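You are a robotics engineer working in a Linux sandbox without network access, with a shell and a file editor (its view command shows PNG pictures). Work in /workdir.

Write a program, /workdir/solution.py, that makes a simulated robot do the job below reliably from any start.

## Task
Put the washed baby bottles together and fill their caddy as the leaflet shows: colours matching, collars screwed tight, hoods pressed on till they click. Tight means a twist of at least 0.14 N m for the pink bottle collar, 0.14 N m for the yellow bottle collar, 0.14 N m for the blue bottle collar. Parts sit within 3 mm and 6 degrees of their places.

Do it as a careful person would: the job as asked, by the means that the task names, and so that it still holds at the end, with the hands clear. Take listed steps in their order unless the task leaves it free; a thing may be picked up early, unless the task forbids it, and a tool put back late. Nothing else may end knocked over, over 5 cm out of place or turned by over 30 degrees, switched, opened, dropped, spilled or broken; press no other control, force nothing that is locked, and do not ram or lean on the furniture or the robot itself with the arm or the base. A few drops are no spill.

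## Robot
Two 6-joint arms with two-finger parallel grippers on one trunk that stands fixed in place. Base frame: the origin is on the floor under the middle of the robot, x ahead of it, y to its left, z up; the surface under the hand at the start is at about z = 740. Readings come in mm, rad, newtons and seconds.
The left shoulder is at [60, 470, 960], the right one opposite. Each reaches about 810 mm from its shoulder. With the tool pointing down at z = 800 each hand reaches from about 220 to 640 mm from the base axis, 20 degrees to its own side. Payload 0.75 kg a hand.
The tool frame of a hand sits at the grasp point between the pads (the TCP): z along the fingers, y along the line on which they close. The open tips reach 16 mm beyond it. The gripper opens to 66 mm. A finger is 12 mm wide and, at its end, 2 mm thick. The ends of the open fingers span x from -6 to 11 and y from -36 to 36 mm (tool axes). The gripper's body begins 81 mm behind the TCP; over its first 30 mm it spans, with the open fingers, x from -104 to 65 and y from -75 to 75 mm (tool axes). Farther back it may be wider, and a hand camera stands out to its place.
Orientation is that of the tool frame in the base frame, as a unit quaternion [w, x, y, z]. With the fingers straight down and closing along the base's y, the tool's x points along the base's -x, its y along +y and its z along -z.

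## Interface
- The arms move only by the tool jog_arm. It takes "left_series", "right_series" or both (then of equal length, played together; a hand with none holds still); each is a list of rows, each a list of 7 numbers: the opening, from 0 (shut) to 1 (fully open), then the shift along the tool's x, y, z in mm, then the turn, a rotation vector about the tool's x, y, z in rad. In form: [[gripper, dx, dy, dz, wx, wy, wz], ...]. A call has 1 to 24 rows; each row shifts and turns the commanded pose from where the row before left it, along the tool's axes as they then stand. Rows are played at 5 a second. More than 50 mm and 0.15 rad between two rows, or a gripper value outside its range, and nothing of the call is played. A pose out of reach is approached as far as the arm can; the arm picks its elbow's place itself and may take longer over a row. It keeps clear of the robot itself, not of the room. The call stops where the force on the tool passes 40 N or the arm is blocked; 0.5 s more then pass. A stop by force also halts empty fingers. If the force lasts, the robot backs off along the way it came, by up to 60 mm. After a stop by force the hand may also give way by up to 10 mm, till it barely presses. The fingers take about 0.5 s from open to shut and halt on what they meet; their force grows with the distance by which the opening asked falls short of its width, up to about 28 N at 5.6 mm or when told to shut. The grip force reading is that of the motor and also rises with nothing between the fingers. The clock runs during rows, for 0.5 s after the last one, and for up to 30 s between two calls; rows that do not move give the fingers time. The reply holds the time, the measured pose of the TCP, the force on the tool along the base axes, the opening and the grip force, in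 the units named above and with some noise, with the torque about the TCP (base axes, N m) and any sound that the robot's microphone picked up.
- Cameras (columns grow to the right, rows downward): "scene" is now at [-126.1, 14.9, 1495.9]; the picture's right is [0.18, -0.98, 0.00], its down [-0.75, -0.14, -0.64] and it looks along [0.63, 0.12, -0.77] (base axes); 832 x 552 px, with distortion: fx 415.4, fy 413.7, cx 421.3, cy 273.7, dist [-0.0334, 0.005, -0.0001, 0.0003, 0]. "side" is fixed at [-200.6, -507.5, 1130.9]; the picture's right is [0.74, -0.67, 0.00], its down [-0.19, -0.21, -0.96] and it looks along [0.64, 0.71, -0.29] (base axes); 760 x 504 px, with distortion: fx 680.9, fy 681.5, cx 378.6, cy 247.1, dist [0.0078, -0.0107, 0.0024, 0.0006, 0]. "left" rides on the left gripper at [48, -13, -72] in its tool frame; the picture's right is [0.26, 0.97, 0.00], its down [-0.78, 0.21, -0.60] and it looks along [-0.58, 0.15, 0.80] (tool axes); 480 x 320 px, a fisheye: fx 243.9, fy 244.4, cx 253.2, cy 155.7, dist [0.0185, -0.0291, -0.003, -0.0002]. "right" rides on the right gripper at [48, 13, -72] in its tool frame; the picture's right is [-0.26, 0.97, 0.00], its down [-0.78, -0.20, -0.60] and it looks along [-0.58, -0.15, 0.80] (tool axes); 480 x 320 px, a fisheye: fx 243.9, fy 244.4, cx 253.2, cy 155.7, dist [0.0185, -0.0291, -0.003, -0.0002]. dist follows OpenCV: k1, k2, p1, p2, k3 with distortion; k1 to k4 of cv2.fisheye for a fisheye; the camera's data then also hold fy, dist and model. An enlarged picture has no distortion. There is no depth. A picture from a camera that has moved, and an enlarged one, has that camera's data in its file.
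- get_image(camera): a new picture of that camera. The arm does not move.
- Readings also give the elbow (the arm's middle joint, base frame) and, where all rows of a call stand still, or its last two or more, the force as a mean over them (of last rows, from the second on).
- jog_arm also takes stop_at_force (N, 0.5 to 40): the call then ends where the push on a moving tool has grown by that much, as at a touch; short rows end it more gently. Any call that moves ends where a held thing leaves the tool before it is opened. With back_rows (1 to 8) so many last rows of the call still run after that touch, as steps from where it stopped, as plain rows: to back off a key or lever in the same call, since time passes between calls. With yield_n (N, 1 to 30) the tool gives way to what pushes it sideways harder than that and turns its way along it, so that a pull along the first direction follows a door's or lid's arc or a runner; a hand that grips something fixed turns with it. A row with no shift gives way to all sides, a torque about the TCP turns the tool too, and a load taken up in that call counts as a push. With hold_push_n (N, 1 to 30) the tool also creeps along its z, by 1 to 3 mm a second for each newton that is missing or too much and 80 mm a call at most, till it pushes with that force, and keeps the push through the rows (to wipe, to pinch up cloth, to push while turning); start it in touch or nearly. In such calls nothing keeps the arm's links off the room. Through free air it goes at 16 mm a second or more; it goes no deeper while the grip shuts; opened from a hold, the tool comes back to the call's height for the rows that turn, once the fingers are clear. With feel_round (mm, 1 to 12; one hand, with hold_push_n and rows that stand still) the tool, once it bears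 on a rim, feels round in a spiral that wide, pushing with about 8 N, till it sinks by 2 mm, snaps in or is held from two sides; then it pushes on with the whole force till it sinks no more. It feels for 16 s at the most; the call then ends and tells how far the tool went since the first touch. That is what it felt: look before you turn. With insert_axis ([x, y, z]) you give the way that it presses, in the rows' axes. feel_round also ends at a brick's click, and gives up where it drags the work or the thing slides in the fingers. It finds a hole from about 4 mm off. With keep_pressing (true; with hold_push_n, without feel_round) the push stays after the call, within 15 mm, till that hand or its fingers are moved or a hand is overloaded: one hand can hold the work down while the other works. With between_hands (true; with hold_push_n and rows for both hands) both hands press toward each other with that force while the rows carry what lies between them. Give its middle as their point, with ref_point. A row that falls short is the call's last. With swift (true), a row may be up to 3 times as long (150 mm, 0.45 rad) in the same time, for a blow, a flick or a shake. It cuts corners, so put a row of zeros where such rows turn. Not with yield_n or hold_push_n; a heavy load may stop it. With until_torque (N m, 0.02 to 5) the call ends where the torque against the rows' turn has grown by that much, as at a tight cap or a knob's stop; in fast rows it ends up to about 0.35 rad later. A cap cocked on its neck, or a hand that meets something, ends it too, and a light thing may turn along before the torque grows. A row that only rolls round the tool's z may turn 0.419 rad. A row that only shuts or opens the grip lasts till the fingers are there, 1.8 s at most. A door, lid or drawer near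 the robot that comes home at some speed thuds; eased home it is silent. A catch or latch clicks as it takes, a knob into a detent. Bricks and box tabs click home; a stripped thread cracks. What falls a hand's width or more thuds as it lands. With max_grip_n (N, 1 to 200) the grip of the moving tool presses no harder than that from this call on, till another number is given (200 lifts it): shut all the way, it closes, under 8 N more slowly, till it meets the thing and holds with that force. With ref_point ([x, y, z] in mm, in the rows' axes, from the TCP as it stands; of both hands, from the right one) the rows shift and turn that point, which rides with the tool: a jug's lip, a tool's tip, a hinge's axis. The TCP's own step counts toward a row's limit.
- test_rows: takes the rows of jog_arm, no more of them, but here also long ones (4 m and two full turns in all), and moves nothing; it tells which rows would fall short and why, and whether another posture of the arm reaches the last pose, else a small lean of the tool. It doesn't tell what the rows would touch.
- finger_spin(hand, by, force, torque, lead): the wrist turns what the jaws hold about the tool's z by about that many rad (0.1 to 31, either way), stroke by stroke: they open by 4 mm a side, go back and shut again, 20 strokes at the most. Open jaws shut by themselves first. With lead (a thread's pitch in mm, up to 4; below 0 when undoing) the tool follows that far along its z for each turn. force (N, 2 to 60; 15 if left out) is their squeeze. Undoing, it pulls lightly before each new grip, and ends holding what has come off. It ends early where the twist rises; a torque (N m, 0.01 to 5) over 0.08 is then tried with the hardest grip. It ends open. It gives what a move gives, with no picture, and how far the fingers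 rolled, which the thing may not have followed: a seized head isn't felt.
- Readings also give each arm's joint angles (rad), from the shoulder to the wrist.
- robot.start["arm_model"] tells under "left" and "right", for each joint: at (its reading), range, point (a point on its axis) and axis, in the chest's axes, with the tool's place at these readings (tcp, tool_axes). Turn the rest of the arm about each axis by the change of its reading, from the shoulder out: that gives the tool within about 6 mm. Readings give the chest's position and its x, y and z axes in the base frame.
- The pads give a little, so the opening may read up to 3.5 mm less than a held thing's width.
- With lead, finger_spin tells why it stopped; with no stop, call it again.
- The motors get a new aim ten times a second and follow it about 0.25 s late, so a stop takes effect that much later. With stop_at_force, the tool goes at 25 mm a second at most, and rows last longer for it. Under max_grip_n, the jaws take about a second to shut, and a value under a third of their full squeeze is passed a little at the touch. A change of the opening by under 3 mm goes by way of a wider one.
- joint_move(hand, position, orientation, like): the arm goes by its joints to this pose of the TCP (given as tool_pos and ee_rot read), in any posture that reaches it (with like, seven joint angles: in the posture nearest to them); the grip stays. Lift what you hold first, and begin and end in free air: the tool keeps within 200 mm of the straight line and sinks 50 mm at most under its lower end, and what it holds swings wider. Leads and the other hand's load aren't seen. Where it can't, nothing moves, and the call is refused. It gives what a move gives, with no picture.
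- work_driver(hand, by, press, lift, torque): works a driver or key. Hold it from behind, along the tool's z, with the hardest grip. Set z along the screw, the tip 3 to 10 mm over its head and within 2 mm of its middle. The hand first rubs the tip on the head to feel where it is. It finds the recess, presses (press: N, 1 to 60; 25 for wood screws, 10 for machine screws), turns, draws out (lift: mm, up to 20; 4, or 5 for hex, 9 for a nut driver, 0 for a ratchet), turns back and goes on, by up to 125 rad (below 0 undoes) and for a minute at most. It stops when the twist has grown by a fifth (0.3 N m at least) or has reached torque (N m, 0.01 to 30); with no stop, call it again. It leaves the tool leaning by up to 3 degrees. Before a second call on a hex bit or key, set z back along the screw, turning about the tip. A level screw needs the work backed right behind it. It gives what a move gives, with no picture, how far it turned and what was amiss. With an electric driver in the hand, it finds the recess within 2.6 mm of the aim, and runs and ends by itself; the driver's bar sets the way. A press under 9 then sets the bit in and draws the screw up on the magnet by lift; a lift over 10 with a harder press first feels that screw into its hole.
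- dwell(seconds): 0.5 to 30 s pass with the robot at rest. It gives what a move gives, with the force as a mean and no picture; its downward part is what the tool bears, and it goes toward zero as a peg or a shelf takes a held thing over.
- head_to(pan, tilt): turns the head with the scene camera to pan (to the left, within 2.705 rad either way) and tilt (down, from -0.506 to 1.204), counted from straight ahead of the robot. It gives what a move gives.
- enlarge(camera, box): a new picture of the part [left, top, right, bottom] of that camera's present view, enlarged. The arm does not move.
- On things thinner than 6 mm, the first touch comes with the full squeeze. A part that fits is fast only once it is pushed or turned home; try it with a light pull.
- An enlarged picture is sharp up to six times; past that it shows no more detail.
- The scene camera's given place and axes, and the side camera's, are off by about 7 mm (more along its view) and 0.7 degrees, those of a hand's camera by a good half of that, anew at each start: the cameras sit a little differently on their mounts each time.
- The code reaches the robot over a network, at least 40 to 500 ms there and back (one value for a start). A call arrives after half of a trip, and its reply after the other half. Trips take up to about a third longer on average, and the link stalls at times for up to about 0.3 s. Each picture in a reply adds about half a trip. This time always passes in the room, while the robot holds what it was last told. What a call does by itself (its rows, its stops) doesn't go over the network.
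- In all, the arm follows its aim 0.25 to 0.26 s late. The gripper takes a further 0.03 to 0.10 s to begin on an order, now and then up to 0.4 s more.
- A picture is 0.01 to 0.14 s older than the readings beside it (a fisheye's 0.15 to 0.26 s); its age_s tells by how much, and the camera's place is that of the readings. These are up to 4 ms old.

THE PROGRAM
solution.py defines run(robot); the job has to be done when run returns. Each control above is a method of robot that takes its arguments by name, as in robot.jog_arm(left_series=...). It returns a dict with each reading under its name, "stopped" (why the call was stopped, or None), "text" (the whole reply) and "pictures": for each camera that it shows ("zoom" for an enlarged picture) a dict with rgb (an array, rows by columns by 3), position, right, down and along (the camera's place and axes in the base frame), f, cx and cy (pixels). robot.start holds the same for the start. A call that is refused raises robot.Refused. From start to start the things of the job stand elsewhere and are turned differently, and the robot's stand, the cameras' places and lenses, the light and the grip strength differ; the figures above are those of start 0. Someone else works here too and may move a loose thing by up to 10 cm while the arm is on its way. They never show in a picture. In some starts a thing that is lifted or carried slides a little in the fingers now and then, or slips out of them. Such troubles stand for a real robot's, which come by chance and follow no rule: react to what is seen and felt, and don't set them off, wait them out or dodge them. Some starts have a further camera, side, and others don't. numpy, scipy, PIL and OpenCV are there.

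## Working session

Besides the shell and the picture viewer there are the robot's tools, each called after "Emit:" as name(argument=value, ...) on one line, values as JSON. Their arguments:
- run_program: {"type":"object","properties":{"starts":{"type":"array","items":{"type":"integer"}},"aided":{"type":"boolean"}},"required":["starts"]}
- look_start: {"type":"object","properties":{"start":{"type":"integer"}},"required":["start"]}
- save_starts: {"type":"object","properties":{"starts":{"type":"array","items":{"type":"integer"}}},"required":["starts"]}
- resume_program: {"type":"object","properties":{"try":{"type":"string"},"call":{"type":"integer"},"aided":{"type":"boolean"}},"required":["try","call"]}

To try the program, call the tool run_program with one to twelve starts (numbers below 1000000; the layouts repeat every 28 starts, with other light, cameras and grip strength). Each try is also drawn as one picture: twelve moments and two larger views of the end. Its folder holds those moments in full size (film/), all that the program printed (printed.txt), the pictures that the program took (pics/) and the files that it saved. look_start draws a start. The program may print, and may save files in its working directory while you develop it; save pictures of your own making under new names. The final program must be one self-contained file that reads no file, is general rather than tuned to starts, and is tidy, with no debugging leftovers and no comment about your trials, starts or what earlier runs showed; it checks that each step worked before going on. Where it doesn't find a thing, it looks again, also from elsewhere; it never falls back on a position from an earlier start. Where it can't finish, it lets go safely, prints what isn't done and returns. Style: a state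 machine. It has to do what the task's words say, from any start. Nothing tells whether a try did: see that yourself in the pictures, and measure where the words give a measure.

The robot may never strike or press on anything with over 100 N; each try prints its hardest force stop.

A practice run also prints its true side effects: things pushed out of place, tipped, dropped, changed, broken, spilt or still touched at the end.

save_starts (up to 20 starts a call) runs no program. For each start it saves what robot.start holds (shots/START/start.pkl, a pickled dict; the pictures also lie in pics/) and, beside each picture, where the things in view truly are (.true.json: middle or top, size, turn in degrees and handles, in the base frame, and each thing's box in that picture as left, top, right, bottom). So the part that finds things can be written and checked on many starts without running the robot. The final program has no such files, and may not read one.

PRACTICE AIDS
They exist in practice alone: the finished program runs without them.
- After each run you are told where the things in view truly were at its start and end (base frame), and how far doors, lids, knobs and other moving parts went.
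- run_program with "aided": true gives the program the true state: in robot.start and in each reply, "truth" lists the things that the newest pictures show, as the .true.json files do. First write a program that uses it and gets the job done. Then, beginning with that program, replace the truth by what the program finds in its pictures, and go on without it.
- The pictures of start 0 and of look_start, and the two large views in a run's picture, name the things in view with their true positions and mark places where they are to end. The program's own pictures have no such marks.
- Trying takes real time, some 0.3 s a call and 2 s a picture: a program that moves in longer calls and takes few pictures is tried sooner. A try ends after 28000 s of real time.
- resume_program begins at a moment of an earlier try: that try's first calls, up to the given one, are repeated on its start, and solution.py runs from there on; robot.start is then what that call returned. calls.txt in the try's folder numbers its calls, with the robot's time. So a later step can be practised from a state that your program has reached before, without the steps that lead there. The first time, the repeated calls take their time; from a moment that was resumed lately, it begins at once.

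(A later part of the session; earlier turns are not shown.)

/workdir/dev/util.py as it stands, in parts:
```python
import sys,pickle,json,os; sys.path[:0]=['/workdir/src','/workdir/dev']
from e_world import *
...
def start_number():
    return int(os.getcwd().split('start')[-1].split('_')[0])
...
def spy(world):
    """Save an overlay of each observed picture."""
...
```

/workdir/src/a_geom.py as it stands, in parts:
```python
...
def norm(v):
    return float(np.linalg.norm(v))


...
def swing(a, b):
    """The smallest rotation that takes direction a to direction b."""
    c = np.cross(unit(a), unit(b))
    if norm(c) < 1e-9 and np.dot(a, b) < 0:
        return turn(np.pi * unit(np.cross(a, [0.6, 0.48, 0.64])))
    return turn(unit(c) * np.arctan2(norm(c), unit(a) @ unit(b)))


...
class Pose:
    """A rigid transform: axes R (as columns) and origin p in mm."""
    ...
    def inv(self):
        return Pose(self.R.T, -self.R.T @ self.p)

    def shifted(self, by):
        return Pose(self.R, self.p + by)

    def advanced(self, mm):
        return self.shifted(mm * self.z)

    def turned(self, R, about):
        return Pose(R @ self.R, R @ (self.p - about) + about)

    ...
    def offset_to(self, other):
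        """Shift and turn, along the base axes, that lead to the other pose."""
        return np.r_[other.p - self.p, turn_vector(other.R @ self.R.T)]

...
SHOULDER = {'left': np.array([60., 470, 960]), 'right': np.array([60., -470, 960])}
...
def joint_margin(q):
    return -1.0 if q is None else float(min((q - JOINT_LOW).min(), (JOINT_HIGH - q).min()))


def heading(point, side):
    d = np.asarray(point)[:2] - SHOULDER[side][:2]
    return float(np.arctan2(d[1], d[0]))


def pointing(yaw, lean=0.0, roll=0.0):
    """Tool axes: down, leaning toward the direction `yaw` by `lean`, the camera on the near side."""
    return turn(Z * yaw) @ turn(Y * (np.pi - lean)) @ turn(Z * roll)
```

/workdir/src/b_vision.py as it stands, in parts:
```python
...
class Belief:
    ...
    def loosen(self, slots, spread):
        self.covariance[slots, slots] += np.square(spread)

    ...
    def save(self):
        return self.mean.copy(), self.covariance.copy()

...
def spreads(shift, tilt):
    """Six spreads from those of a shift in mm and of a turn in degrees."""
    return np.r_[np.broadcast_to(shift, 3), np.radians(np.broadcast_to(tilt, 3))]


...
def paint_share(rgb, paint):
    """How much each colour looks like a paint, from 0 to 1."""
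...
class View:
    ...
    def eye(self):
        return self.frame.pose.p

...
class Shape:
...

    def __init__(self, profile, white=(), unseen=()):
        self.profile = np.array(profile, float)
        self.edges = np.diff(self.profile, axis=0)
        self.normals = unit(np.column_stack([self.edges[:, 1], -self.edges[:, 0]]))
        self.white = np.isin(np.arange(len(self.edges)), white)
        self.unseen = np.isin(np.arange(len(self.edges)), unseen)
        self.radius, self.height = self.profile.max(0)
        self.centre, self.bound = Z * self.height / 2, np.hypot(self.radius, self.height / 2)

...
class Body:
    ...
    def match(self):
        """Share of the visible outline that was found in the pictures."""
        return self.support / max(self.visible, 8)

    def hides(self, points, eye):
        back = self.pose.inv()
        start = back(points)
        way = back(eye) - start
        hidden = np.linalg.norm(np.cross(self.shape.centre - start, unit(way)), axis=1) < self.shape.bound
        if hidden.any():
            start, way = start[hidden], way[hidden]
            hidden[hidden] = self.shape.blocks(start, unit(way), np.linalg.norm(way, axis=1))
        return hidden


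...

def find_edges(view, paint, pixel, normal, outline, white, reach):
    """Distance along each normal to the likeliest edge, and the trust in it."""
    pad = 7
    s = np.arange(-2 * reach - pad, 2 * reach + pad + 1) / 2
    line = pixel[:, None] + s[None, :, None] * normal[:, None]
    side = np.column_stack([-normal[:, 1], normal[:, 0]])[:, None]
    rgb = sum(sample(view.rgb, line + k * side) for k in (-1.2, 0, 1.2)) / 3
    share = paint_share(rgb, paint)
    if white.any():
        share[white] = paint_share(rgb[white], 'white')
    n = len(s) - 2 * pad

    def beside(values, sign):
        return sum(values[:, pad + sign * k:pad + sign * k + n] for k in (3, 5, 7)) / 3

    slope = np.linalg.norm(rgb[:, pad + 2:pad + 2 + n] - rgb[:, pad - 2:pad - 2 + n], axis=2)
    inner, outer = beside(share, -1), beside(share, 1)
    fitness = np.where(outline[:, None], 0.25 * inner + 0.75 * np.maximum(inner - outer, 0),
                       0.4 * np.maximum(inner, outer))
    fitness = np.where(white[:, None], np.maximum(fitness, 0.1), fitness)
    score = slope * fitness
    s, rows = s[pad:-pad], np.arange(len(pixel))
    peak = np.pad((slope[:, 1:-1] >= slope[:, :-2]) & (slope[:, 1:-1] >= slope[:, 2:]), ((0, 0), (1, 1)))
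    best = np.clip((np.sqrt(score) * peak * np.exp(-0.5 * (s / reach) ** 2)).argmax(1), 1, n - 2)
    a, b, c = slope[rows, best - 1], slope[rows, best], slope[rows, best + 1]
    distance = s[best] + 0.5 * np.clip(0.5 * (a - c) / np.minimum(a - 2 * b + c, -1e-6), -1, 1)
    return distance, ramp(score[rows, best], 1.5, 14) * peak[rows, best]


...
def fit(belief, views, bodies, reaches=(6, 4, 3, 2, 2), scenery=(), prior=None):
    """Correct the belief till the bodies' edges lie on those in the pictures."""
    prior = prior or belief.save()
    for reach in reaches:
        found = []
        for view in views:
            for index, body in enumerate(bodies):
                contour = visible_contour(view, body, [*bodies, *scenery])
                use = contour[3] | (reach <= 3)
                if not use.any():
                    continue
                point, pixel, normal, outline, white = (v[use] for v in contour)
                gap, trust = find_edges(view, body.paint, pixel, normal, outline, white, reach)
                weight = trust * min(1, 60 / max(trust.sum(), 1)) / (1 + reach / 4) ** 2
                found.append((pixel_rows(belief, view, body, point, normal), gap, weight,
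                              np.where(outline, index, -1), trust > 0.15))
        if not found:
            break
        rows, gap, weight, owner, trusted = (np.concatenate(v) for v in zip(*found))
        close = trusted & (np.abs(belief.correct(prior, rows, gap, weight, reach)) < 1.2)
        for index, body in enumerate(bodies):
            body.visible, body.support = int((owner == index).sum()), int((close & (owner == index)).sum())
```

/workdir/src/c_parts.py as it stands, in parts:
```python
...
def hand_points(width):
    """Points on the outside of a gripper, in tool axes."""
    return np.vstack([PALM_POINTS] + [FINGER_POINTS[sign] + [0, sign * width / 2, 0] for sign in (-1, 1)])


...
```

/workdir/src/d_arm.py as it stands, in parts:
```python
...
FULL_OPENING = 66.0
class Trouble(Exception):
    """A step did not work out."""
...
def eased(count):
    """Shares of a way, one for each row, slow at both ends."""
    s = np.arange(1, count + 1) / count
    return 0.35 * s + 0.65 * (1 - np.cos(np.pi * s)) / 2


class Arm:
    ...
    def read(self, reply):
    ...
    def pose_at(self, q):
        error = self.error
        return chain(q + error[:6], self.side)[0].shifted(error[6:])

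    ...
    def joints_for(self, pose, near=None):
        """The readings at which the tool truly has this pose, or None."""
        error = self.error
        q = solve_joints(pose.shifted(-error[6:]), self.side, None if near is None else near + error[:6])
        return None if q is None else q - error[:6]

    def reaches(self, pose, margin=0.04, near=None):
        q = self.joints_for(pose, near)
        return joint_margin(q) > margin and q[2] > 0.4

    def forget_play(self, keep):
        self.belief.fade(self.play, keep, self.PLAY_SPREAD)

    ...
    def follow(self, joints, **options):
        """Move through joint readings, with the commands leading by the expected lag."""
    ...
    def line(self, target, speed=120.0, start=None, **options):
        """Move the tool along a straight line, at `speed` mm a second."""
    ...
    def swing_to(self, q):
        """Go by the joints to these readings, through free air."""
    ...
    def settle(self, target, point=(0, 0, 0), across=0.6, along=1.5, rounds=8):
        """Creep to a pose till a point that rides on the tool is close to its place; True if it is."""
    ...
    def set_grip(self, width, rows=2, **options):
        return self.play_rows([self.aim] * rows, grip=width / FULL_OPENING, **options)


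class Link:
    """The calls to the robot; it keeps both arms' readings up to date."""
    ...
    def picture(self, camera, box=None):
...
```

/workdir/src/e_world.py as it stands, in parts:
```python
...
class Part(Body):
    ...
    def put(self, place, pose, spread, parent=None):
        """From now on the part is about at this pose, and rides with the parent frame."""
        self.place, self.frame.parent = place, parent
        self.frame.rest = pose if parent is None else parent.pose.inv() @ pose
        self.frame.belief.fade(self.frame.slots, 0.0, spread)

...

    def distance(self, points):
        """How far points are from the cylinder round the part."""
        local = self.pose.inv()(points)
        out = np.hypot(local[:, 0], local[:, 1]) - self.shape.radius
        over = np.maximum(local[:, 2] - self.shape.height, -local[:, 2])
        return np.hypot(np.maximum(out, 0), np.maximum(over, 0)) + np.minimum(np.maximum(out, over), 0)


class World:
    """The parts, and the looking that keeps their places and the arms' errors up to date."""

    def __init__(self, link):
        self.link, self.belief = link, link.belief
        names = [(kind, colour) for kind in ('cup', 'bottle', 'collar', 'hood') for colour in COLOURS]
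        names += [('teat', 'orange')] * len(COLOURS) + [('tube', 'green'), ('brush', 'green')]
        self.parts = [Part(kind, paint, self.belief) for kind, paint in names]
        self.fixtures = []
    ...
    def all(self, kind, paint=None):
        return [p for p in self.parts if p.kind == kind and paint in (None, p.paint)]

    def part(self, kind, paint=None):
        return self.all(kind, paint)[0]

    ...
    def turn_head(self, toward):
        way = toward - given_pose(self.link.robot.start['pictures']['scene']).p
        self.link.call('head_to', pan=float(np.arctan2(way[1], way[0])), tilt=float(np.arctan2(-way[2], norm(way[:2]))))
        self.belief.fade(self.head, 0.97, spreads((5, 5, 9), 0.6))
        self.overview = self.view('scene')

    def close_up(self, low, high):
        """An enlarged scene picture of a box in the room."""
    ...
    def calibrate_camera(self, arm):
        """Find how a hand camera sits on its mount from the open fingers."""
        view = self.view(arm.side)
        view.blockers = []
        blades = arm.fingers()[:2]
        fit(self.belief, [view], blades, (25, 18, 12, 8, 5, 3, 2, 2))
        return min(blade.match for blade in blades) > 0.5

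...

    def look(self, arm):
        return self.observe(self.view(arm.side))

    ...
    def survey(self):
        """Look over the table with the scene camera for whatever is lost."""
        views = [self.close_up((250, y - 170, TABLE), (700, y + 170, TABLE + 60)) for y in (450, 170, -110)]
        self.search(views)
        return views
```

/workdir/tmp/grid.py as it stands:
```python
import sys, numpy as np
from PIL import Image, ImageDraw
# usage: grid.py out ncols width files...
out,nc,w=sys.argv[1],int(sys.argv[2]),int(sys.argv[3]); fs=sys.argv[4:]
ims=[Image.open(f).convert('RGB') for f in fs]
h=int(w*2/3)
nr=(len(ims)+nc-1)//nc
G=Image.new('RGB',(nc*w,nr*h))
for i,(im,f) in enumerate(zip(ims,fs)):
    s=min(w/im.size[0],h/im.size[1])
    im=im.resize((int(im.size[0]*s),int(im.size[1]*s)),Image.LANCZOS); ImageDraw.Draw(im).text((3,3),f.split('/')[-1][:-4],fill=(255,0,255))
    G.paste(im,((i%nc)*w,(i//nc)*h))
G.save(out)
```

Emit:
run_program(starts=[0,10])

```text
start 0: the program ran to its end; ended at 73 s after 45 calls; force stops 0; side effects: none; picture: runs/007_start0/film.png
truly, at the start (base frame, mm): pink baby bottle middle [389.0, 485.0, 800.0], turned 87.0 degrees; bottle teat middle [336.0, 269.0, 760.0], turned 117.0 degrees; yellow baby bottle middle [474.0, 481.0, 800.0], turned 157.0 degrees; bottle teat middle [412.0, 178.0, 760.0], turned 99.0 degrees; blue baby bottle middle [304.0, 489.0, 800.0], turned -133.0 degrees; bottle teat middle [368.0, 57.0, 760.0], turned 98.0 degrees; teat brush middle [471.0, 419.0, 805.0], turned 87.0 degrees; pink bottle collar middle [586.0, -64.0, 751.0], turned 81.0 degrees; pink bottle hood middle [454.0, -150.0, 762.0], turned 73.0 degrees; yellow bottle collar middle [285.0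, -25.0, 751.0], turned 72.0 degrees; yellow bottle hood middle [583.0, -138.0, 762.0], turned 94.0 degrees; blue bottle collar middle [448.0, -22.0, 751.0], turned 79.0 degrees; blue bottle hood middle [341.0, -157.0, 762.0], turned 74.0 degrees; bottle drying board middle [388.0, 465.0, 765.0], turned -93.0 degrees; baby bottle caddy middle [495.0, 175.0, 760.0], turned -90.0 degrees; juicer lid middle [350.0, -355.0, 782.0], turned 90.0 degrees
truly, at the end (base frame, mm): pink baby bottle middle [389.0, 485.0, 800.0], turned 87.0 degrees; bottle teat middle [336.0, 269.0, 760.0], turned 117.0 degrees; yellow baby bottle middle [474.0, 481.0, 800.0], turned 157.0 degrees; bottle teat middle [412.0, 178.0, 760.0], turned 99.0 degrees; blue baby bottle middle [304.0, 489.0, 800.0], turned -133.0 degrees; bottle teat middle [368.0, 57.0, 760.0], turned 98.0 degrees; teat brush middle [471.0, 419.0, 805.0], turned 87.0 degrees; pink bottle collar middle [586.0, -64.0, 751.0], turned 81.0 degrees; pink bottle hood middle [454.0, -150.0, 762.0], turned 73.0 degrees; yellow bottle collar middle [285.0, -25.0, 751.0], turned 72.0 degrees; yellow bottle hood middle [583.0, -138.0, 762.0], turned 94.0 degrees; blue bottle collar middle [448.0, -22.0, 751.0], turned 79.0 degrees; blue bottle hood middle [341.0, -157.0, 762.0], turned 74.0 degrees; juicer lid middle [350.0, -355.0, 782.0], turned 90.0 degrees; bottle drying board middle [388.0, 465.0, 765.0], turned -93.0 degrees; juicer motor middle [470.0, -525.0, 802.0], turned -90.0 degrees
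ol(4.0,8.3) ycol(2.3,7.2) bcol(2.8,8.1) phoo(2.8,7.6) yhoo(3.7,7.8) bhoo(2.9,7.7) otea(3.9,8.3) otea(2.8,8.0) otea(3.0,7.2) gtub(4.5,7.9) gbru(2.6,9.0)
mount True [-0.71  1.33 -0.96  0.06  0.03 -0.2 ]
  look1 0.7s pcup1.0 ycup0.9 bcup0.6 pbot0.9 ybot0.9 bcol0.8 otea1.0 otea0.8 gtub1.0 gbru0.9
left corr [-0.06  0.81  3.14 -5.05  1.31 -1.15] err [ 1.8  -0.69  0.45 -5.28 -1.18  4.66 -0.36  5.41 -0.57]
  look2 0.5s ycup1.0 bcup0.8 pcol0.9 bcol0.8 phoo0.9 yhoo0.9 bhoo0.9 otea1.0 gtub0.9
left corr [ 1.05  0.74  0.29 -0.18  0.06 -0.06] err [ 2.05 -0.72  0.49 -5.49 -1.17  4.99 -0.07  4.76 -0.49]
  look3 0.3s pbot0.5 ybot0.5 bbot0.7 gbru0.9
left corr [ 0.49 -0.27  0.08 -0.05  0.03 -0.  ] err [ 1.91 -0.71  0.46 -5.52 -1.12  4.85  0.35  5.46 -0.52]
  look4 0.6s ycup0.9 bcup0.7 pcol0.8 ycol1.0 bcol0.8 phoo1.0 yhoo1.0 bhoo1.0 otea0.9 otea0.9 gtub1.0
left corr [-1.15 -1.33  0.54 -0.1   0.01  0.06] err [ 1.8  -0.66  0.38 -5.48 -1.12  4.71 -0.04  5.75 -0.54]
line [ 0.74 -1.52 -0.25 -0.07  0.05  0.09]
settle True [ 0.   -0.41 -0.77  0.02  0.07 -0.31] 39.8
  look5 0.6s ycup1.0 bcup0.7 pcol0.9 ycol0.9 bcol0.7 phoo0.8 yhoo1.0 otea1.0 otea1.0 gtub1.0
left corr [-0.49 -1.08 -0.29 -0.07  0.07 -0.01]
mount True [-1.95  0.05  6.15 -0.16  0.06  0.12]
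  look6 0.6s ycup0.6 bcup0.9 pcol0.8 ycol0.9 bcol1.0 phoo1.0 yhoo0.7 bhoo1.0 otea0.9 gtub1.0
right corr [-1.67  9.01  4.15  5.05  1.33 -1.49] err [-0.81 -0.58  0.16  4.54 -2.29 -0.54 -0.86 -2.76 -0.63]
  look7 0.6s ycup1.0 bcup1.0 pcol1.0 bcol0.9 phoo0.9 yhoo0.9 otea1.0 otea1.0 gtub0.9
right corr [-0.61  0.28 -0.82 -0.05 -0.13  0.14] err [-0.8  -0.52  0.06  4.48 -2.23 -0.55 -0.93 -2.74 -1.06]
  look8 0.6s bcup0.8 pbot1.0 bbot0.7 ycol0.9 bcol0.9 otea1.0 otea1.0 otea1.0 gtub0.9
right corr [ 0.27 -0.11  0.87 -0.    0.04 -0.21] err [-0.92 -0.66  0.24  4.4  -2.23 -0.58 -0.99 -1.52 -1.05]
  look9 0.5s ycup0.9 bcup0.8 pcol0.9 bcol1.0 phoo0.9 yhoo0.9 bhoo0.9 gtub1.0
right corr [-0.45  0.68  0.78  0.11 -0.05 -0.06] err [-0.88 -0.63  0.19  4.41 -2.19 -0.54 -0.97 -1.68 -0.96]
line [-0.57  0.68  0.85  0.09 -0.07  0.22]
settle True [-0.07 -0.03  0.12  0.01 -0.13 -0.04] 68.0
  look10 0.8s pcup0.9 ycup0.9 bcup0.9 ycol1.0 bcol1.0 phoo1.0 yhoo1.0 otea0.9 otea1.0 gtub0.9
right corr [-0.63 -0.1   0.13 -0.02  0.04 -0.01]
pcup(4.1,3.5) ycup(4.3,4.0) bcup(4.6,4.2) pbot(2.8,4.5) ybot(2.8,4.9) bbot(2.0,3.9) pcol(4.4,3.4) ycol(2.9,2.6) bcol(3.3,3.5) phoo(3.6,2.8) yhoo(4.4,3.0) bhoo(3.8,3.0) otea(3.9,3.7) otea(2.8,3.4) otea(3.3,2.7) gtub(4.4,3.4) gbru(2.2,4.0)

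start 10: the program ran to its end; ended at 70 s after 47 calls; force stops 0; side effects: none; picture: runs/007_start10/film.png
truly, at the start (base frame, mm): pink baby bottle middle [507.0, 484.0, 800.0], turned 121.0 degrees; bottle teat middle [304.0, 210.0, 760.0], turned 97.0 degrees; yellow baby bottle middle [580.0, 527.0, 800.0], turned -169.0 degrees; bottle teat middle [403.0, 237.0, 760.0], turned 97.0 degrees; blue baby bottle middle [433.0, 440.0, 800.0], turned -99.0 degrees; bottle teat middle [413.0, 60.0, 760.0], turned 92.0 degrees; teat brush middle [611.0, 474.0, 805.0], turned 121.0 degrees; pink bottle collar middle [597.0, -15.0, 751.0], turned 102.0 degrees; pink bottle hood middle [477.0, -181.0, 762.0], turned 93.0 degrees; yellow bottle collar middle [309.0, -31.0, 751.0], turned 127.0 degrees; yellow bottle hood middle [571.0, -136.0, 762.0], turned 88.0 degrees; blue bottle collar middle [437.0, -62.0, 751.0], turned 74.0 degrees; blue bottle hood middle [286.0, -132.0, 762.0], turned 110.0 degrees; bottle drying board middle [517.0, 466.0, 765.0], turned -59.0 degrees; baby bottle caddy middle [495.0, 175.0, 760.0], turned -90.0 degrees; juicer lid middle [350.0, -355.0, 782.0], turned 90.0 degrees
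truly, at the end (base frame, mm): pink baby bottle middle [507.0, 484.0, 800.0], turned 121.0 degrees; bottle teat middle [304.0, 210.0, 760.0], turned 97.0 degrees; yellow baby bottle middle [580.0, 527.0, 800.0], turned -169.0 degrees; bottle teat middle [403.0, 237.0, 760.0], turned 97.0 degrees; blue baby bottle middle [433.0, 440.0, 800.0], turned -99.0 degrees; bottle teat middle [413.0, 60.0, 760.0], turned 92.0 degrees; teat brush middle [611.0, 474.0, 805.0], turned 121.0 degrees; pink bottle collar middle [597.0, -15.0, 751.0], turned 102.0 degrees; pink bottle hood middle [477.0, -181.0, 762.0], turned 93.0 degrees; yellow bottle collar middle [309.0, -31.0, 751.0], turned 127.0 degrees; yellow bottle hood middle [571.0, -136.0, 762.0], turned 88.0 degrees; blue bottle collar middle [437.0, -62.0, 751.0], turned 74.0 degrees; blue bottle hood middle [286.0, -132.0, 762.0], turned 110.0 degrees; juicer lid middle [350.0, -355.0, 782.0], turned 90.0 degrees; juicer motor middle [470.0, -525.0, 802.0], turned -90.0 degrees; juicer bowl middle [509.0, -373.0, 772.0], turned -70.0 degrees
8) ycup(9.7,-1.6) bcup(9.1,-1.1) pbot(11.1,-0.3) ybot(11.9,0.7) bbot(11.2,0.4) pcol(7.7,-2.3) ycol(6.1,-1.4) bcol(7.0,-2.1) phoo(5.7,-2.0) yhoo(6.9,-2.3) bhoo(6.1,-0.9) otea(8.6,-0.4) otea(8.3,-1.2) otea(7.6,-1.7) gtub(8.5,-2.3) gbru(11.9,-0.8)
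mount True [-4.23 -0.9   8.01  0.01  0.07 -0.13]
  look1 0.6s pcup1.0 ycup1.0 bcup0.9 bbot0.9 otea1.0 otea0.9 gtub1.0
left corr [ 3.36  3.58  1.96 -1.26  2.58  3.16] err [ 1.53  0.38 -0.7  -2.59  1.73 -0.82  3.88 -0.14  0.9 ]
  look2 0.4s ycup1.0 bcup0.6 pcol0.8 bcol0.8 phoo1.0 yhoo1.0 gtub0.9
left corr [ 0.14 -0.8   0.56 -0.37 -0.   -0.09] err [ 1.49  0.28 -0.66 -2.77  1.72 -0.9   4.1   0.22  0.79]
  look3 0.2s pbot0.6 ybot0.5 bbot0.6
left corr [-0.69 -1.55 -2.08 -0.47  0.2   0.5 ] err [ 1.03 -0.04 -0.33 -2.89  1.77 -1.5   5.93  2.09 -0.45]
  look4 0.6s ycup0.9 bcup0.8 pcol0.9 ycol1.0 bcol0.8 phoo1.0 yhoo1.0 bhoo1.0 otea1.0 gtub0.9
left corr [-0.33  0.3   0.35  0.18 -0.08 -0.09] err [ 0.97 -0.04 -0.37 -2.85  1.85 -1.54  5.69  2.19 -0.41]
line [-0.8  -1.67 -1.26  0.11 -0.09 -0.01]
settle True [-0.2   0.02 -0.77 -0.04 -0.17  0.  ] 35.9
  look5 0.4s ycup0.9 bcup0.7 pcol0.8 ycol1.0 bcol0.8 phoo1.0 yhoo1.0 otea1.0 otea1.0 gtub0.9
left corr [-0.08 -0.67 -0.58  0.04 -0.15 -0.1 ]
mount True [-0.38  0.01 -0.05 -0.14 -0.02  0.18]
  look6 0.9s bcup0.8 pcol0.8 ycol1.0 bcol0.9 phoo1.0 yhoo0.9 gtub1.0
right corr [-0.08 -5.87  2.22  0.7   2.11 -0.7 ] err [-1.1  -0.24  0.06  2.04  1.11 -0.88  1.03 -1.51  0.35]
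  look7 0.9s bcup1.0 pcol0.9 bcol0.9 phoo0.9 yhoo1.0 otea1.0 gtub0.9
right corr [ 0.1  -0.23 -1.31  0.17  0.13 -0.03] err [-0.99 -0.24  0.19  2.15  0.98 -0.77  1.54 -2.38  0.5 ]
  look8 0.5s bcup0.9 ycol1.0 bcol1.0 bhoo1.0 otea1.0 otea1.0 otea1.0 gtub1.0
right corr [ 0.64 -1.69  1.03 -0.3   0.39 -0.05] err [-1.08 -0.49  0.45  2.23  1.17 -0.88  2.06 -1.82  0.25]
  look9 0.4s ycup1.0 bcup0.9 pcol0.8 bcol1.0 yhoo1.0 otea1.0 gtub1.0
right corr [ 0.27  0.47 -0.56  0.03 -0.07  0.07] err [-1.09 -0.47  0.45  2.24  1.13 -0.92  2.05 -1.85  0.24]
line [-0.63  1.35 -0.38  0.32 -0.18  0.22]
settle False [ 1.04  0.08 -1.05  0.23  0.02 -0.53] 65.3
  look10 0.6s pcup0.9 ycup0.9 bcup0.9 ybot0.5 pcol0.8 ycol1.0 bcol1.0 phoo1.0 otea1.0 gtub0.9
right corr [ 0.09 -0.27  0.08 -0.06  0.07  0.02]
pcup(2.0,-2.2) ycup(2.0,-1.9) bcup(1.7,-1.5) pbot(1.9,-0.8) ybot(2.3,0.3) bbot(2.3,-0.3) pcol(1.1,-2.6) ycol(-0.2,-2.6) bcol(0.7,-2.9) phoo(-0.1,-2.7) yhoo(0.9,-2.8) bhoo(0.2,-2.3) otea(0.8,-1.0) otea(0.7,-2.1) otea(0.6,-2.5) gtub(1.3,-2.5) gbru(2.3,-1.1)
```

```bash
cd /workdir && python3 tmp/grid.py tmp/a.png 2 800 runs/007_start0/ov/003.jpg runs/007_start10/ov/003.jpg runs/007_start0/ov/001.jpg runs/007_start0/ov/005.jpg
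```

```text
(no output)
```

View /workdir/tmp/a.png

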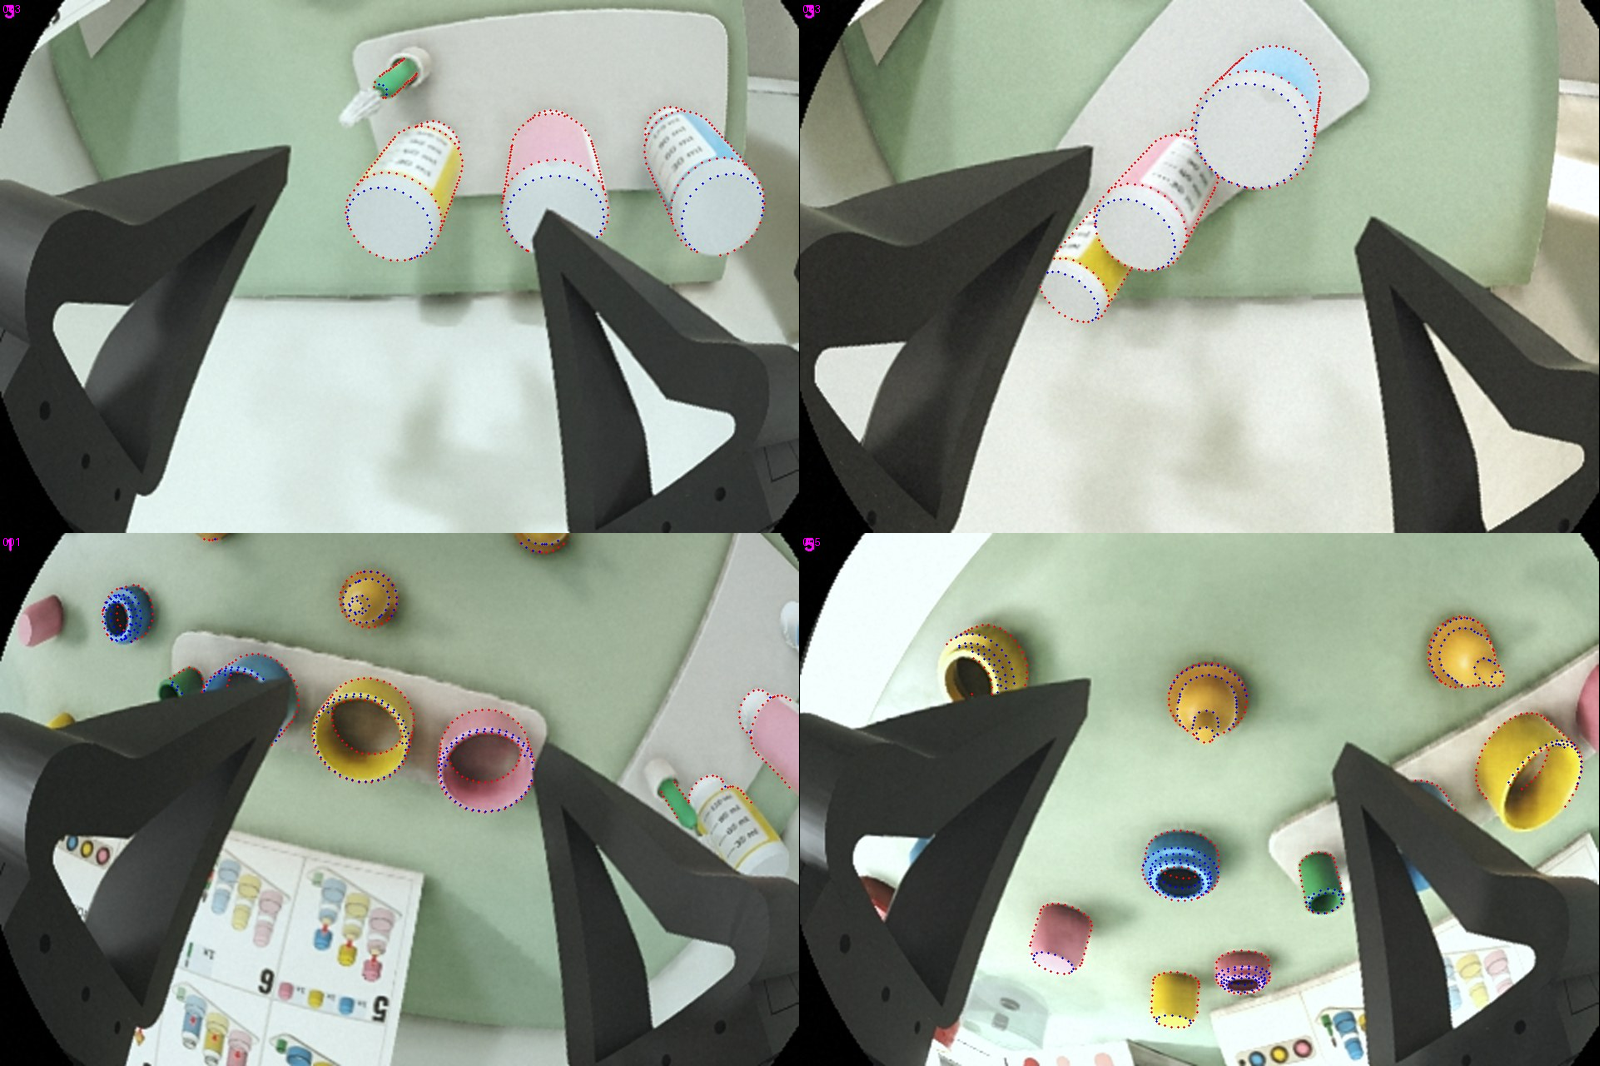

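```bash
cd /workdir && python3 - <<'EOF'
s=open('src/b_vision.py').read()
s=s.replace('''    def __init__(self, profile, white=(), unseen=()):''','''    def __init__(self, profile, white=(), unseen=()):''')
s=s.replace('''def find_edges(view, paint, pixel, normal, outline, white, reach):''','''def find_edges(view, body, pixel, normal, outline, white, reach):''')
s=s.replace('''    share = paint_share(rgb, paint)
    if white.any():
        share[white] = paint_share(rgb[white], 'white')
    n = len(s) - 2 * pad
''','''    n = len(s) - 2 * pad
''')
s=s.replace('''    slope = np.linalg.norm(rgb[:, pad + 2:pad + 2 + n] - rgb[:, pad - 2:pad - 2 + n], axis=2)
    inner, outer = beside(share, -1), beside(share, 1)
    fitness = np.where(outline[:, None], 0.25 * inner + 0.75 * np.maximum(inner - outer, 0),
                       0.4 * np.maximum(inner, outer))
    fitness = np.where(white[:, None], np.maximum(fitness, 0.1), fitness)
    score = slope * fitness
''','''    def fitness_for(paint):
        share = paint_share(rgb, paint)
        inner, outer = beside(share, -1), beside(share, 1)
        return np.where(outline[:, None], 0.25 * inner + 0.75 * np.maximum(inner - outer, 0),
                        0.4 * np.maximum(inner, outer))

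    slope = np.linalg.norm(rgb[:, pad + 2:pad + 2 + n] - rgb[:, pad - 2:pad - 2 + n], axis=2)
    fitness = fitness_for(body.paint)
    if isinstance(body.shape, Shape) and body.shape.white.any():
        pale = fitness_for('white')
        fitness = np.where(white[:, None], np.maximum(pale, 0.1), np.maximum(fitness, 0.6 * pale))
    score = slope * fitness
''')
s=s.replace("find_edges(view, body.paint, pixel","find_edges(view, body, pixel")
s=s.replace('''    def hides(self, points, eye):''','''    def distance(self, points):
        """How far points are from the cylinder round the body."""
        local = self.pose.inv()(points)
        out = np.hypot(local[:, 0], local[:, 1]) - self.shape.radius
        over = np.maximum(local[:, 2] - self.shape.height, -local[:, 2])
        return np.hypot(np.maximum(out, 0), np.maximum(over, 0)) + np.minimum(np.maximum(out, over), 0)

    def hides(self, points, eye):''')
open('src/b_vision.py','w').write(s)
s=open('src/e_world.py').read()
a=s.index('    def distance(self, points):'); b=s.index('class World:')
s=s[:a].rstrip()+'\n\n\n'+s[b:]
s=s.replace('''    def look(self, arm):''','''    def clearance(self, points, ignore=()):
        """The least distance of points from the table and from what stands on it."""
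        low, high = points.min(0), points.max(0)
        gaps = [low[2] - TABLE]
        for body in (*self.located, *self.fixtures):
            if body not in ignore and not isinstance(body.frame.parent, Arm):
                if norm(body.middle - np.clip(body.middle, low, high)) < body.shape.bound + 40:
                    gaps.append(body.distance(points).min())
        return min(gaps)

    def look(self, arm):''')
open('src/e_world.py','w').write(s)
EOF
cat > src/f_moves.py <<'EOF'
from e_world import *


# ----------------------------------------------------------- moving and gripping

# For each kind: how high above its foot the fingertips end, its width there, and the squeeze.
GRIPS = {'bottle': (64.0, 52.0, 200), 'teat': (8.0, 27.0, 14), 'collar': (3.5, 47.0, 200),
         'hood': (16.0, 44.0, 200), 'brush': (40.0, 13.0, 200)}
FINGERTIP = 17.0


def grasp_of(part, yaw, lean=0.0):
    """The tool pose that takes a standing part."""
    upright = part.pose.z[2] > 0
    tips = GRIPS[part.kind][0] if upright else 26.0
    R = pointing(yaw, lean)
    return Pose(R, part.pose([0, 0, tips]) + Z * (FINGERTIP * np.cos(lean) + 6 * np.sin(lean)))


def opening_for(part):
    return min(GRIPS[part.kind][1] + 16, FULL_OPENING)


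class Mover:
    """Safe travel, picking up and setting down."""

    def __init__(self, world):
        self.world, self.link = world, world.link

    def outside(self, arm, width=None):
        """Points on a hand and on what it holds, in tool axes."""
        points = hand_points(arm.width if width is None else width)
        return points if arm.held is None else np.vstack([points, arm.held.frame.local(arm.held.points)])

    def travel(self, arm, pose, q=None):
        """Go through free air, in an arc as high as need be."""
        q = arm.joints_for(pose) if q is None else q
        if joint_margin(q) < 0:
            raise Trouble(f'the {arm.side} hand cannot reach {np.round(pose.p)}')
        if not arm.aim_known:
            arm.swing_to(arm.q)
        start, points = arm.goal, self.outside(arm)
        length = max(norm(arm.pose_at(start).p - pose.p) / 36, np.abs(q - start).max() / 0.1,
                     norm(arm.pose_at(start).offset_to(pose)[3:]) / 0.1)
        shares = eased(int(length) + 3)
        ends = min(self.world.clearance(arm.pose_at(end)(points)) for end in (start, q))
        for arc in (0, 0.06, 0.12, 0.2, 0.3, 0.42):
            joints = [start + s * (q - start) - arc * np.sin(np.pi * s) ** 0.7 * np.eye(6)[1] for s in shares[:-1]] + [q]
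            if min(self.world.clearance(arm.pose_at(j)(points)) for j in joints) > min(ends - 3, 25):
                break
        arm.forget_play(np.exp(-length / 8))
        if not arm.follow(joints):
            raise Trouble(f'the {arm.side} arm was stopped on its way: {self.link.reply["stopped"]}')

    def park(self, arm):
        self.travel(arm, Pose(pointing(0), SHOULDER[arm.side] * [1, 0.93, 1] + [210, 0, 50]))

    def best_yaw(self, arm, poses_at, points, ignore=(), span=100):
        """The yaw, and its worth, at which a series of tool poses is within reach and has most room."""
        best = (-np.inf, None)
        natural = heading(poses_at(0.0)[0].p, arm.side)
        for off in np.radians(np.arange(-span, span + 1, 10)):
            poses = poses_at(natural + off)
            if all(arm.reaches(pose) for pose in poses):
                room = min(self.world.clearance(pose(points), ignore) for pose in poses)
                best = max(best, (min(room, 12) - abs(off), natural + off))
        return best

    def sight(self, arm, part):
        """Look, and insist on seeing a part where it is thought to be."""
        part.loosen((1.5, 1.5, 0))
        self.world.look(arm)
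        if part.match < 0.4:
            raise Trouble(f'the {part} is not where it was')

    def close_on(self, arm, part):
        _, width, squeeze = GRIPS[part.kind]
        arm.set_grip(0, rows=5, max_grip_n=squeeze)
        if not width - 9 < arm.width < width + 3:
            raise Trouble(f'the {arm.side} hand closed to {arm.width} mm on the {part}')
        pose = arm.pose.inv() @ part.pose
        middle = pose(part.shape.centre)
        part.put('hand', arm.pose @ pose.shifted(-Y * middle[1]), spreads((1.5, 0.5, 1.5), (1, 3, 1)), arm)
        arm.held = part

    def let_go(self, arm, width):
        arm.set_grip(width, rows=4)
        arm.held = None
EOF
cat >> dev/util.py <<'EOF'
from f_moves import *
D=np.radians
def dd(a,b): return a.offset_to(b)*[1,1,1,57.3,57.3,57.3]
class Tee:
    def __init__(s): s.f=open('log.txt','w')
    def write(s,t): s.f.write(t); s.f.flush()
    def flush(s): pass
def trace(link):
    plain=link.call; n=[0]
    def call(name,**a):
        r=plain(name,**a); n[0]+=1; link.count=n[0]
        if name in('get_image','enlarge'): return r
        side=a.get('hand') or ('left' if 'left_series' in a else 'right' if 'right_series' in a else None)
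        extra={k:v for k,v in a.items() if k not in('left_series','right_series','hand','position','orientation','like')}
        txt=r['text']; import re
        rest=[l for l in txt.split('\n') if l.strip() and not re.match(r'\s*(t:|left_|right_|chest|head pan|truth)',l)]
        if side:
            arm=link.arms[side]
            print(f"   #{n[0]} t{r['t']:.0f} {name[:5]} {side[0]} n{len(a.get(side+'_series',[]))} {extra or ''} p{arm.pose.p.round(1)} w{arm.width} g{arm.squeeze} F{arm.force} Mz{arm.moment[2]}",r['stopped'] or '',' | '.join(rest)[:400])
        return r
    link.call=call
def checkpoint(obj,link,world,name):
    c,o,r=link.__dict__.pop('call',None),world.__dict__.pop('observe',None),link.robot; link.robot=None
    pickle.dump((obj,link,world),open(name+'.pkl','wb')); link.robot=r; link.call=c; world.observe=o
    print('CHECKPOINT',name,link.count)
def restore(path,robot):
    obj,link,world=pickle.load(open(path,'rb')); link.robot=robot; trace(link); spy(world); return obj,link,world
def snap(world,part_or_p,name,half=90):
    p=np.array(part_or_p); v=world.close_up(p-half,p+half); Image.fromarray(np.clip(v.rgb,0,255).astype(np.uint8)).save(f'ov/{name}.jpg',quality=88); return v
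def side(link,name,box=None):
    try: p=link.picture('side',box)
    except Trouble: return
    Image.fromarray(p['rgb']).save(f'ov/{name}.jpg',quality=88)
EOF
cat > solution.py <<'EOF'
import sys; sys.path[:0]=['/workdir/dev']
from util import *
def run(robot):
    sys.stdout=Tee()
    st=start_number(); link=Link(robot); world=World(link); spy(world); trace(link); L,R=link.arms['left'],link.arms['right']; m=Mover(world)
    m.park(R); m.park(L)
    world.turn_head(np.array([480,130,TABLE])); world.survey()
    for arm,P in((R,[(380,-120,930,40,0,0),(450,-100,900,40,25,0),(350,-40,900,50,0,-70)]),(L,[(420,230,930,0,0,0),(480,160,900,-20,10,70),(380,80,900,-50,20,0)])):
        for k,(x,y,z,yaw,lean,roll) in enumerate(P):
            m.travel(arm,Pose(pointing(D(yaw),D(lean),D(roll)),[x,y,z]))
            if k==0: world.calibrate_camera(arm)
            world.look(arm)
        if arm is R: m.park(R)
    for colour in COLOURS:
        b=world.part('bottle',colour)
        _,yaw=m.best_yaw(L,lambda y:[grasp_of(b,y),grasp_of(b,y).shifted(Z*70)],hand_points(66),[b])
        m.travel(L,grasp_of(b,yaw).shifted(Z*70)); m.sight(L,b)
        L.line(grasp_of(b,yaw).shifted(Z*32)); m.sight(L,b)
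        G=grasp_of(b,yaw); L.line(G,60); print('settle',L.settle(G,across=1),dd(L.pose,G))
        m.close_on(L,b); L.line(G.shifted(Z*70),50); world.look(L); print('inhand',b.frame.local.p,b.frame.local.z)
        M=np.array([330,30,905.])
        hold=b.pose([0,0,45]); TL=Pose(pointing(D(0)),M+L.pose.p-hold); m.travel(L,TL); world.look(L); print('inhand',b.frame.local.p,b.frame.local.z)
        def side_grasp(yaw):
            R0=pointing(yaw,np.pi/2,np.pi); return Pose(swing(Z,-b.pose.z)@R0,b.pose([0,0,45]))
        best=None
        for yaw in D(np.arange(60,121,10)):
            q=R.joints_for(side_grasp(yaw)); q2=q.copy(); q2[5]-=np.pi*np.sign(q[5]); mg=min(joint_margin(q),joint_margin(q2)); print(np.degrees(yaw),q,mg)
        yaw=D(90); m.travel(R,side_grasp(yaw).advanced(-90)); world.look(R); side(link,colour+'_a')
        R.line(side_grasp(yaw).advanced(-48)); world.look(R); G=side_grasp(yaw); R.line(G,60); print('settle',R.settle(G,across=1),dd(R.pose,G))
        world.look(R); side(link,colour+'_b'); print('miss',dd(R.pose,side_grasp(yaw)))
        m.close_on(R,b); m.let_go(L,66); L.line(L.pose.shifted(Z*75)); 
        R.line(R.pose.advanced(-60)); q=R.goal.copy(); q[5]-=np.pi*np.sign(q[5]); m.travel(R,R.pose_at(q),q); R.line(R.pose.advanced(60))
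        world.look(R); print('inhand',b.frame.local.p,b.frame.local.z,b.pose.z); world.look(L); side(link,colour+'_c')
        def top_grasp():
            return Pose(swing(Z,b.pose.z)@pointing(0),b.pose([0,0,64+17]))
        L.line(top_grasp().advanced(-48)); world.look(L); G=top_grasp(); L.line(G,60); print('settle',L.settle(G,across=1),dd(L.pose,G))
        side(link,colour+'_d'); m.close_on(L,b); m.let_go(R,66); R.line(R.pose.advanced(-90)); m.park(R)
        world.look(L); print('inhand',b.frame.local.p,b.frame.local.z)
        cup=world.part('cup',colour)
        def over(h):
            T=Pose(pointing(heading(cup.pose.p,'left')),L.pose.p); held=T@b.frame.local
            return T.turned(swing(held.z,Z),held.p).shifted(cup.pose.p+Z*h-held.p)
        m.travel(L,over(70)); world.look(L); L.line(over(38)); world.look(L); foot=b.frame.local.p
        print('settle',L.settle(over(38),foot),dd(L.pose,over(38)))
        for h in (20,8,2,-2):
            L.line(over(h),25); print('at',h,b.pose.p-cup.pose.p)
        m.let_go(L,66); b.put('caddy',Pose(None,cup.pose.p),spreads((.7,.7,1),1)); L.line(L.pose.shifted(Z*70)); world.look(L); print('placed',b.pose.p-cup.pose.p,b.pose.z)
    checkpoint(m,link,world,'bottles')
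EOF
```

```text
(no output)
```

Emit:
run_program(starts=[0])

```text
start 0: the program ran to its end; ended at 366 s after 213 calls; force stops 0; side effects: none; picture: runs/008_start0/film.png
truly, at the start (base frame, mm): pink baby bottle middle [389.0, 485.0, 800.0], turned 87.0 degrees; bottle teat middle [336.0, 269.0, 760.0], turned 117.0 degrees; yellow baby bottle middle [474.0, 481.0, 800.0], turned 157.0 degrees; bottle teat middle [412.0, 178.0, 760.0], turned 99.0 degrees; blue baby bottle middle [304.0, 489.0, 800.0], turned -133.0 degrees; bottle teat middle [368.0, 57.0, 760.0], turned 98.0 degrees; teat brush middle [471.0, 419.0, 805.0], turned 87.0 degrees; pink bottle collar middle [586.0, -64.0, 751.0], turned 81.0 degrees; pink bottle hood middle [454.0, -150.0, 762.0], turned 73.0 degrees; yellow bottle collar middle [285.0, -25.0, 751.0], turned 72.0 degrees; yellow bottle hood middle [583.0, -138.0, 762.0], turned 94.0 degrees; blue bottle collar middle [448.0, -22.0, 751.0], turned 79.0 degrees; blue bottle hood middle [341.0, -157.0, 762.0], turned 74.0 degrees; bottle drying board middle [388.0, 465.0, 765.0], turned -93.0 degrees; baby bottle caddy middle [495.0, 175.0, 760.0], turned -90.0 degrees; juicer lid middle [350.0, -355.0, 782.0], turned 90.0 degrees
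truly, at the end (base frame, mm): pink baby bottle middle [496.0, 279.0, 801.0], turned 74.0 degrees; bottle teat middle [336.0, 269.0, 760.0], turned 117.0 degrees; yellow baby bottle middle [496.0, 194.0, 801.0], turned 22.0 degrees; bottle teat middle [412.0, 178.0, 760.0], turned 99.0 degrees; blue baby bottle middle [496.0, 110.0, 801.0], turned -81.0 degrees; bottle teat middle [368.0, 57.0, 760.0], turned 98.0 degrees; teat brush middle [471.0, 419.0, 805.0], turned 87.0 degrees; pink bottle collar middle [586.0, -64.0, 751.0], turned 81.0 degrees; pink bottle hood middle [454.0, -150.0, 762.0], turned 73.0 degrees; yellow bottle collar middle [285.0, -25.0, 751.0], turned 72.0 degrees; yellow bottle hood middle [583.0, -138.0, 762.0], turned 94.0 degrees; blue bottle collar middle [448.0, -22.0, 751.0], turned 79.0 degrees; blue bottle hood middle [341.0, -157.0, 762.0], turned 74.0 degrees; baby bottle caddy middle [495.0, 175.0, 760.0], turned -90.0 degrees; baby bottle leaflet middle [740.0, 65.0, 873.0], turned -87.0 degrees; juicer lid middle [350.0, -355.0, 782.0], turned 90.0 degrees
```

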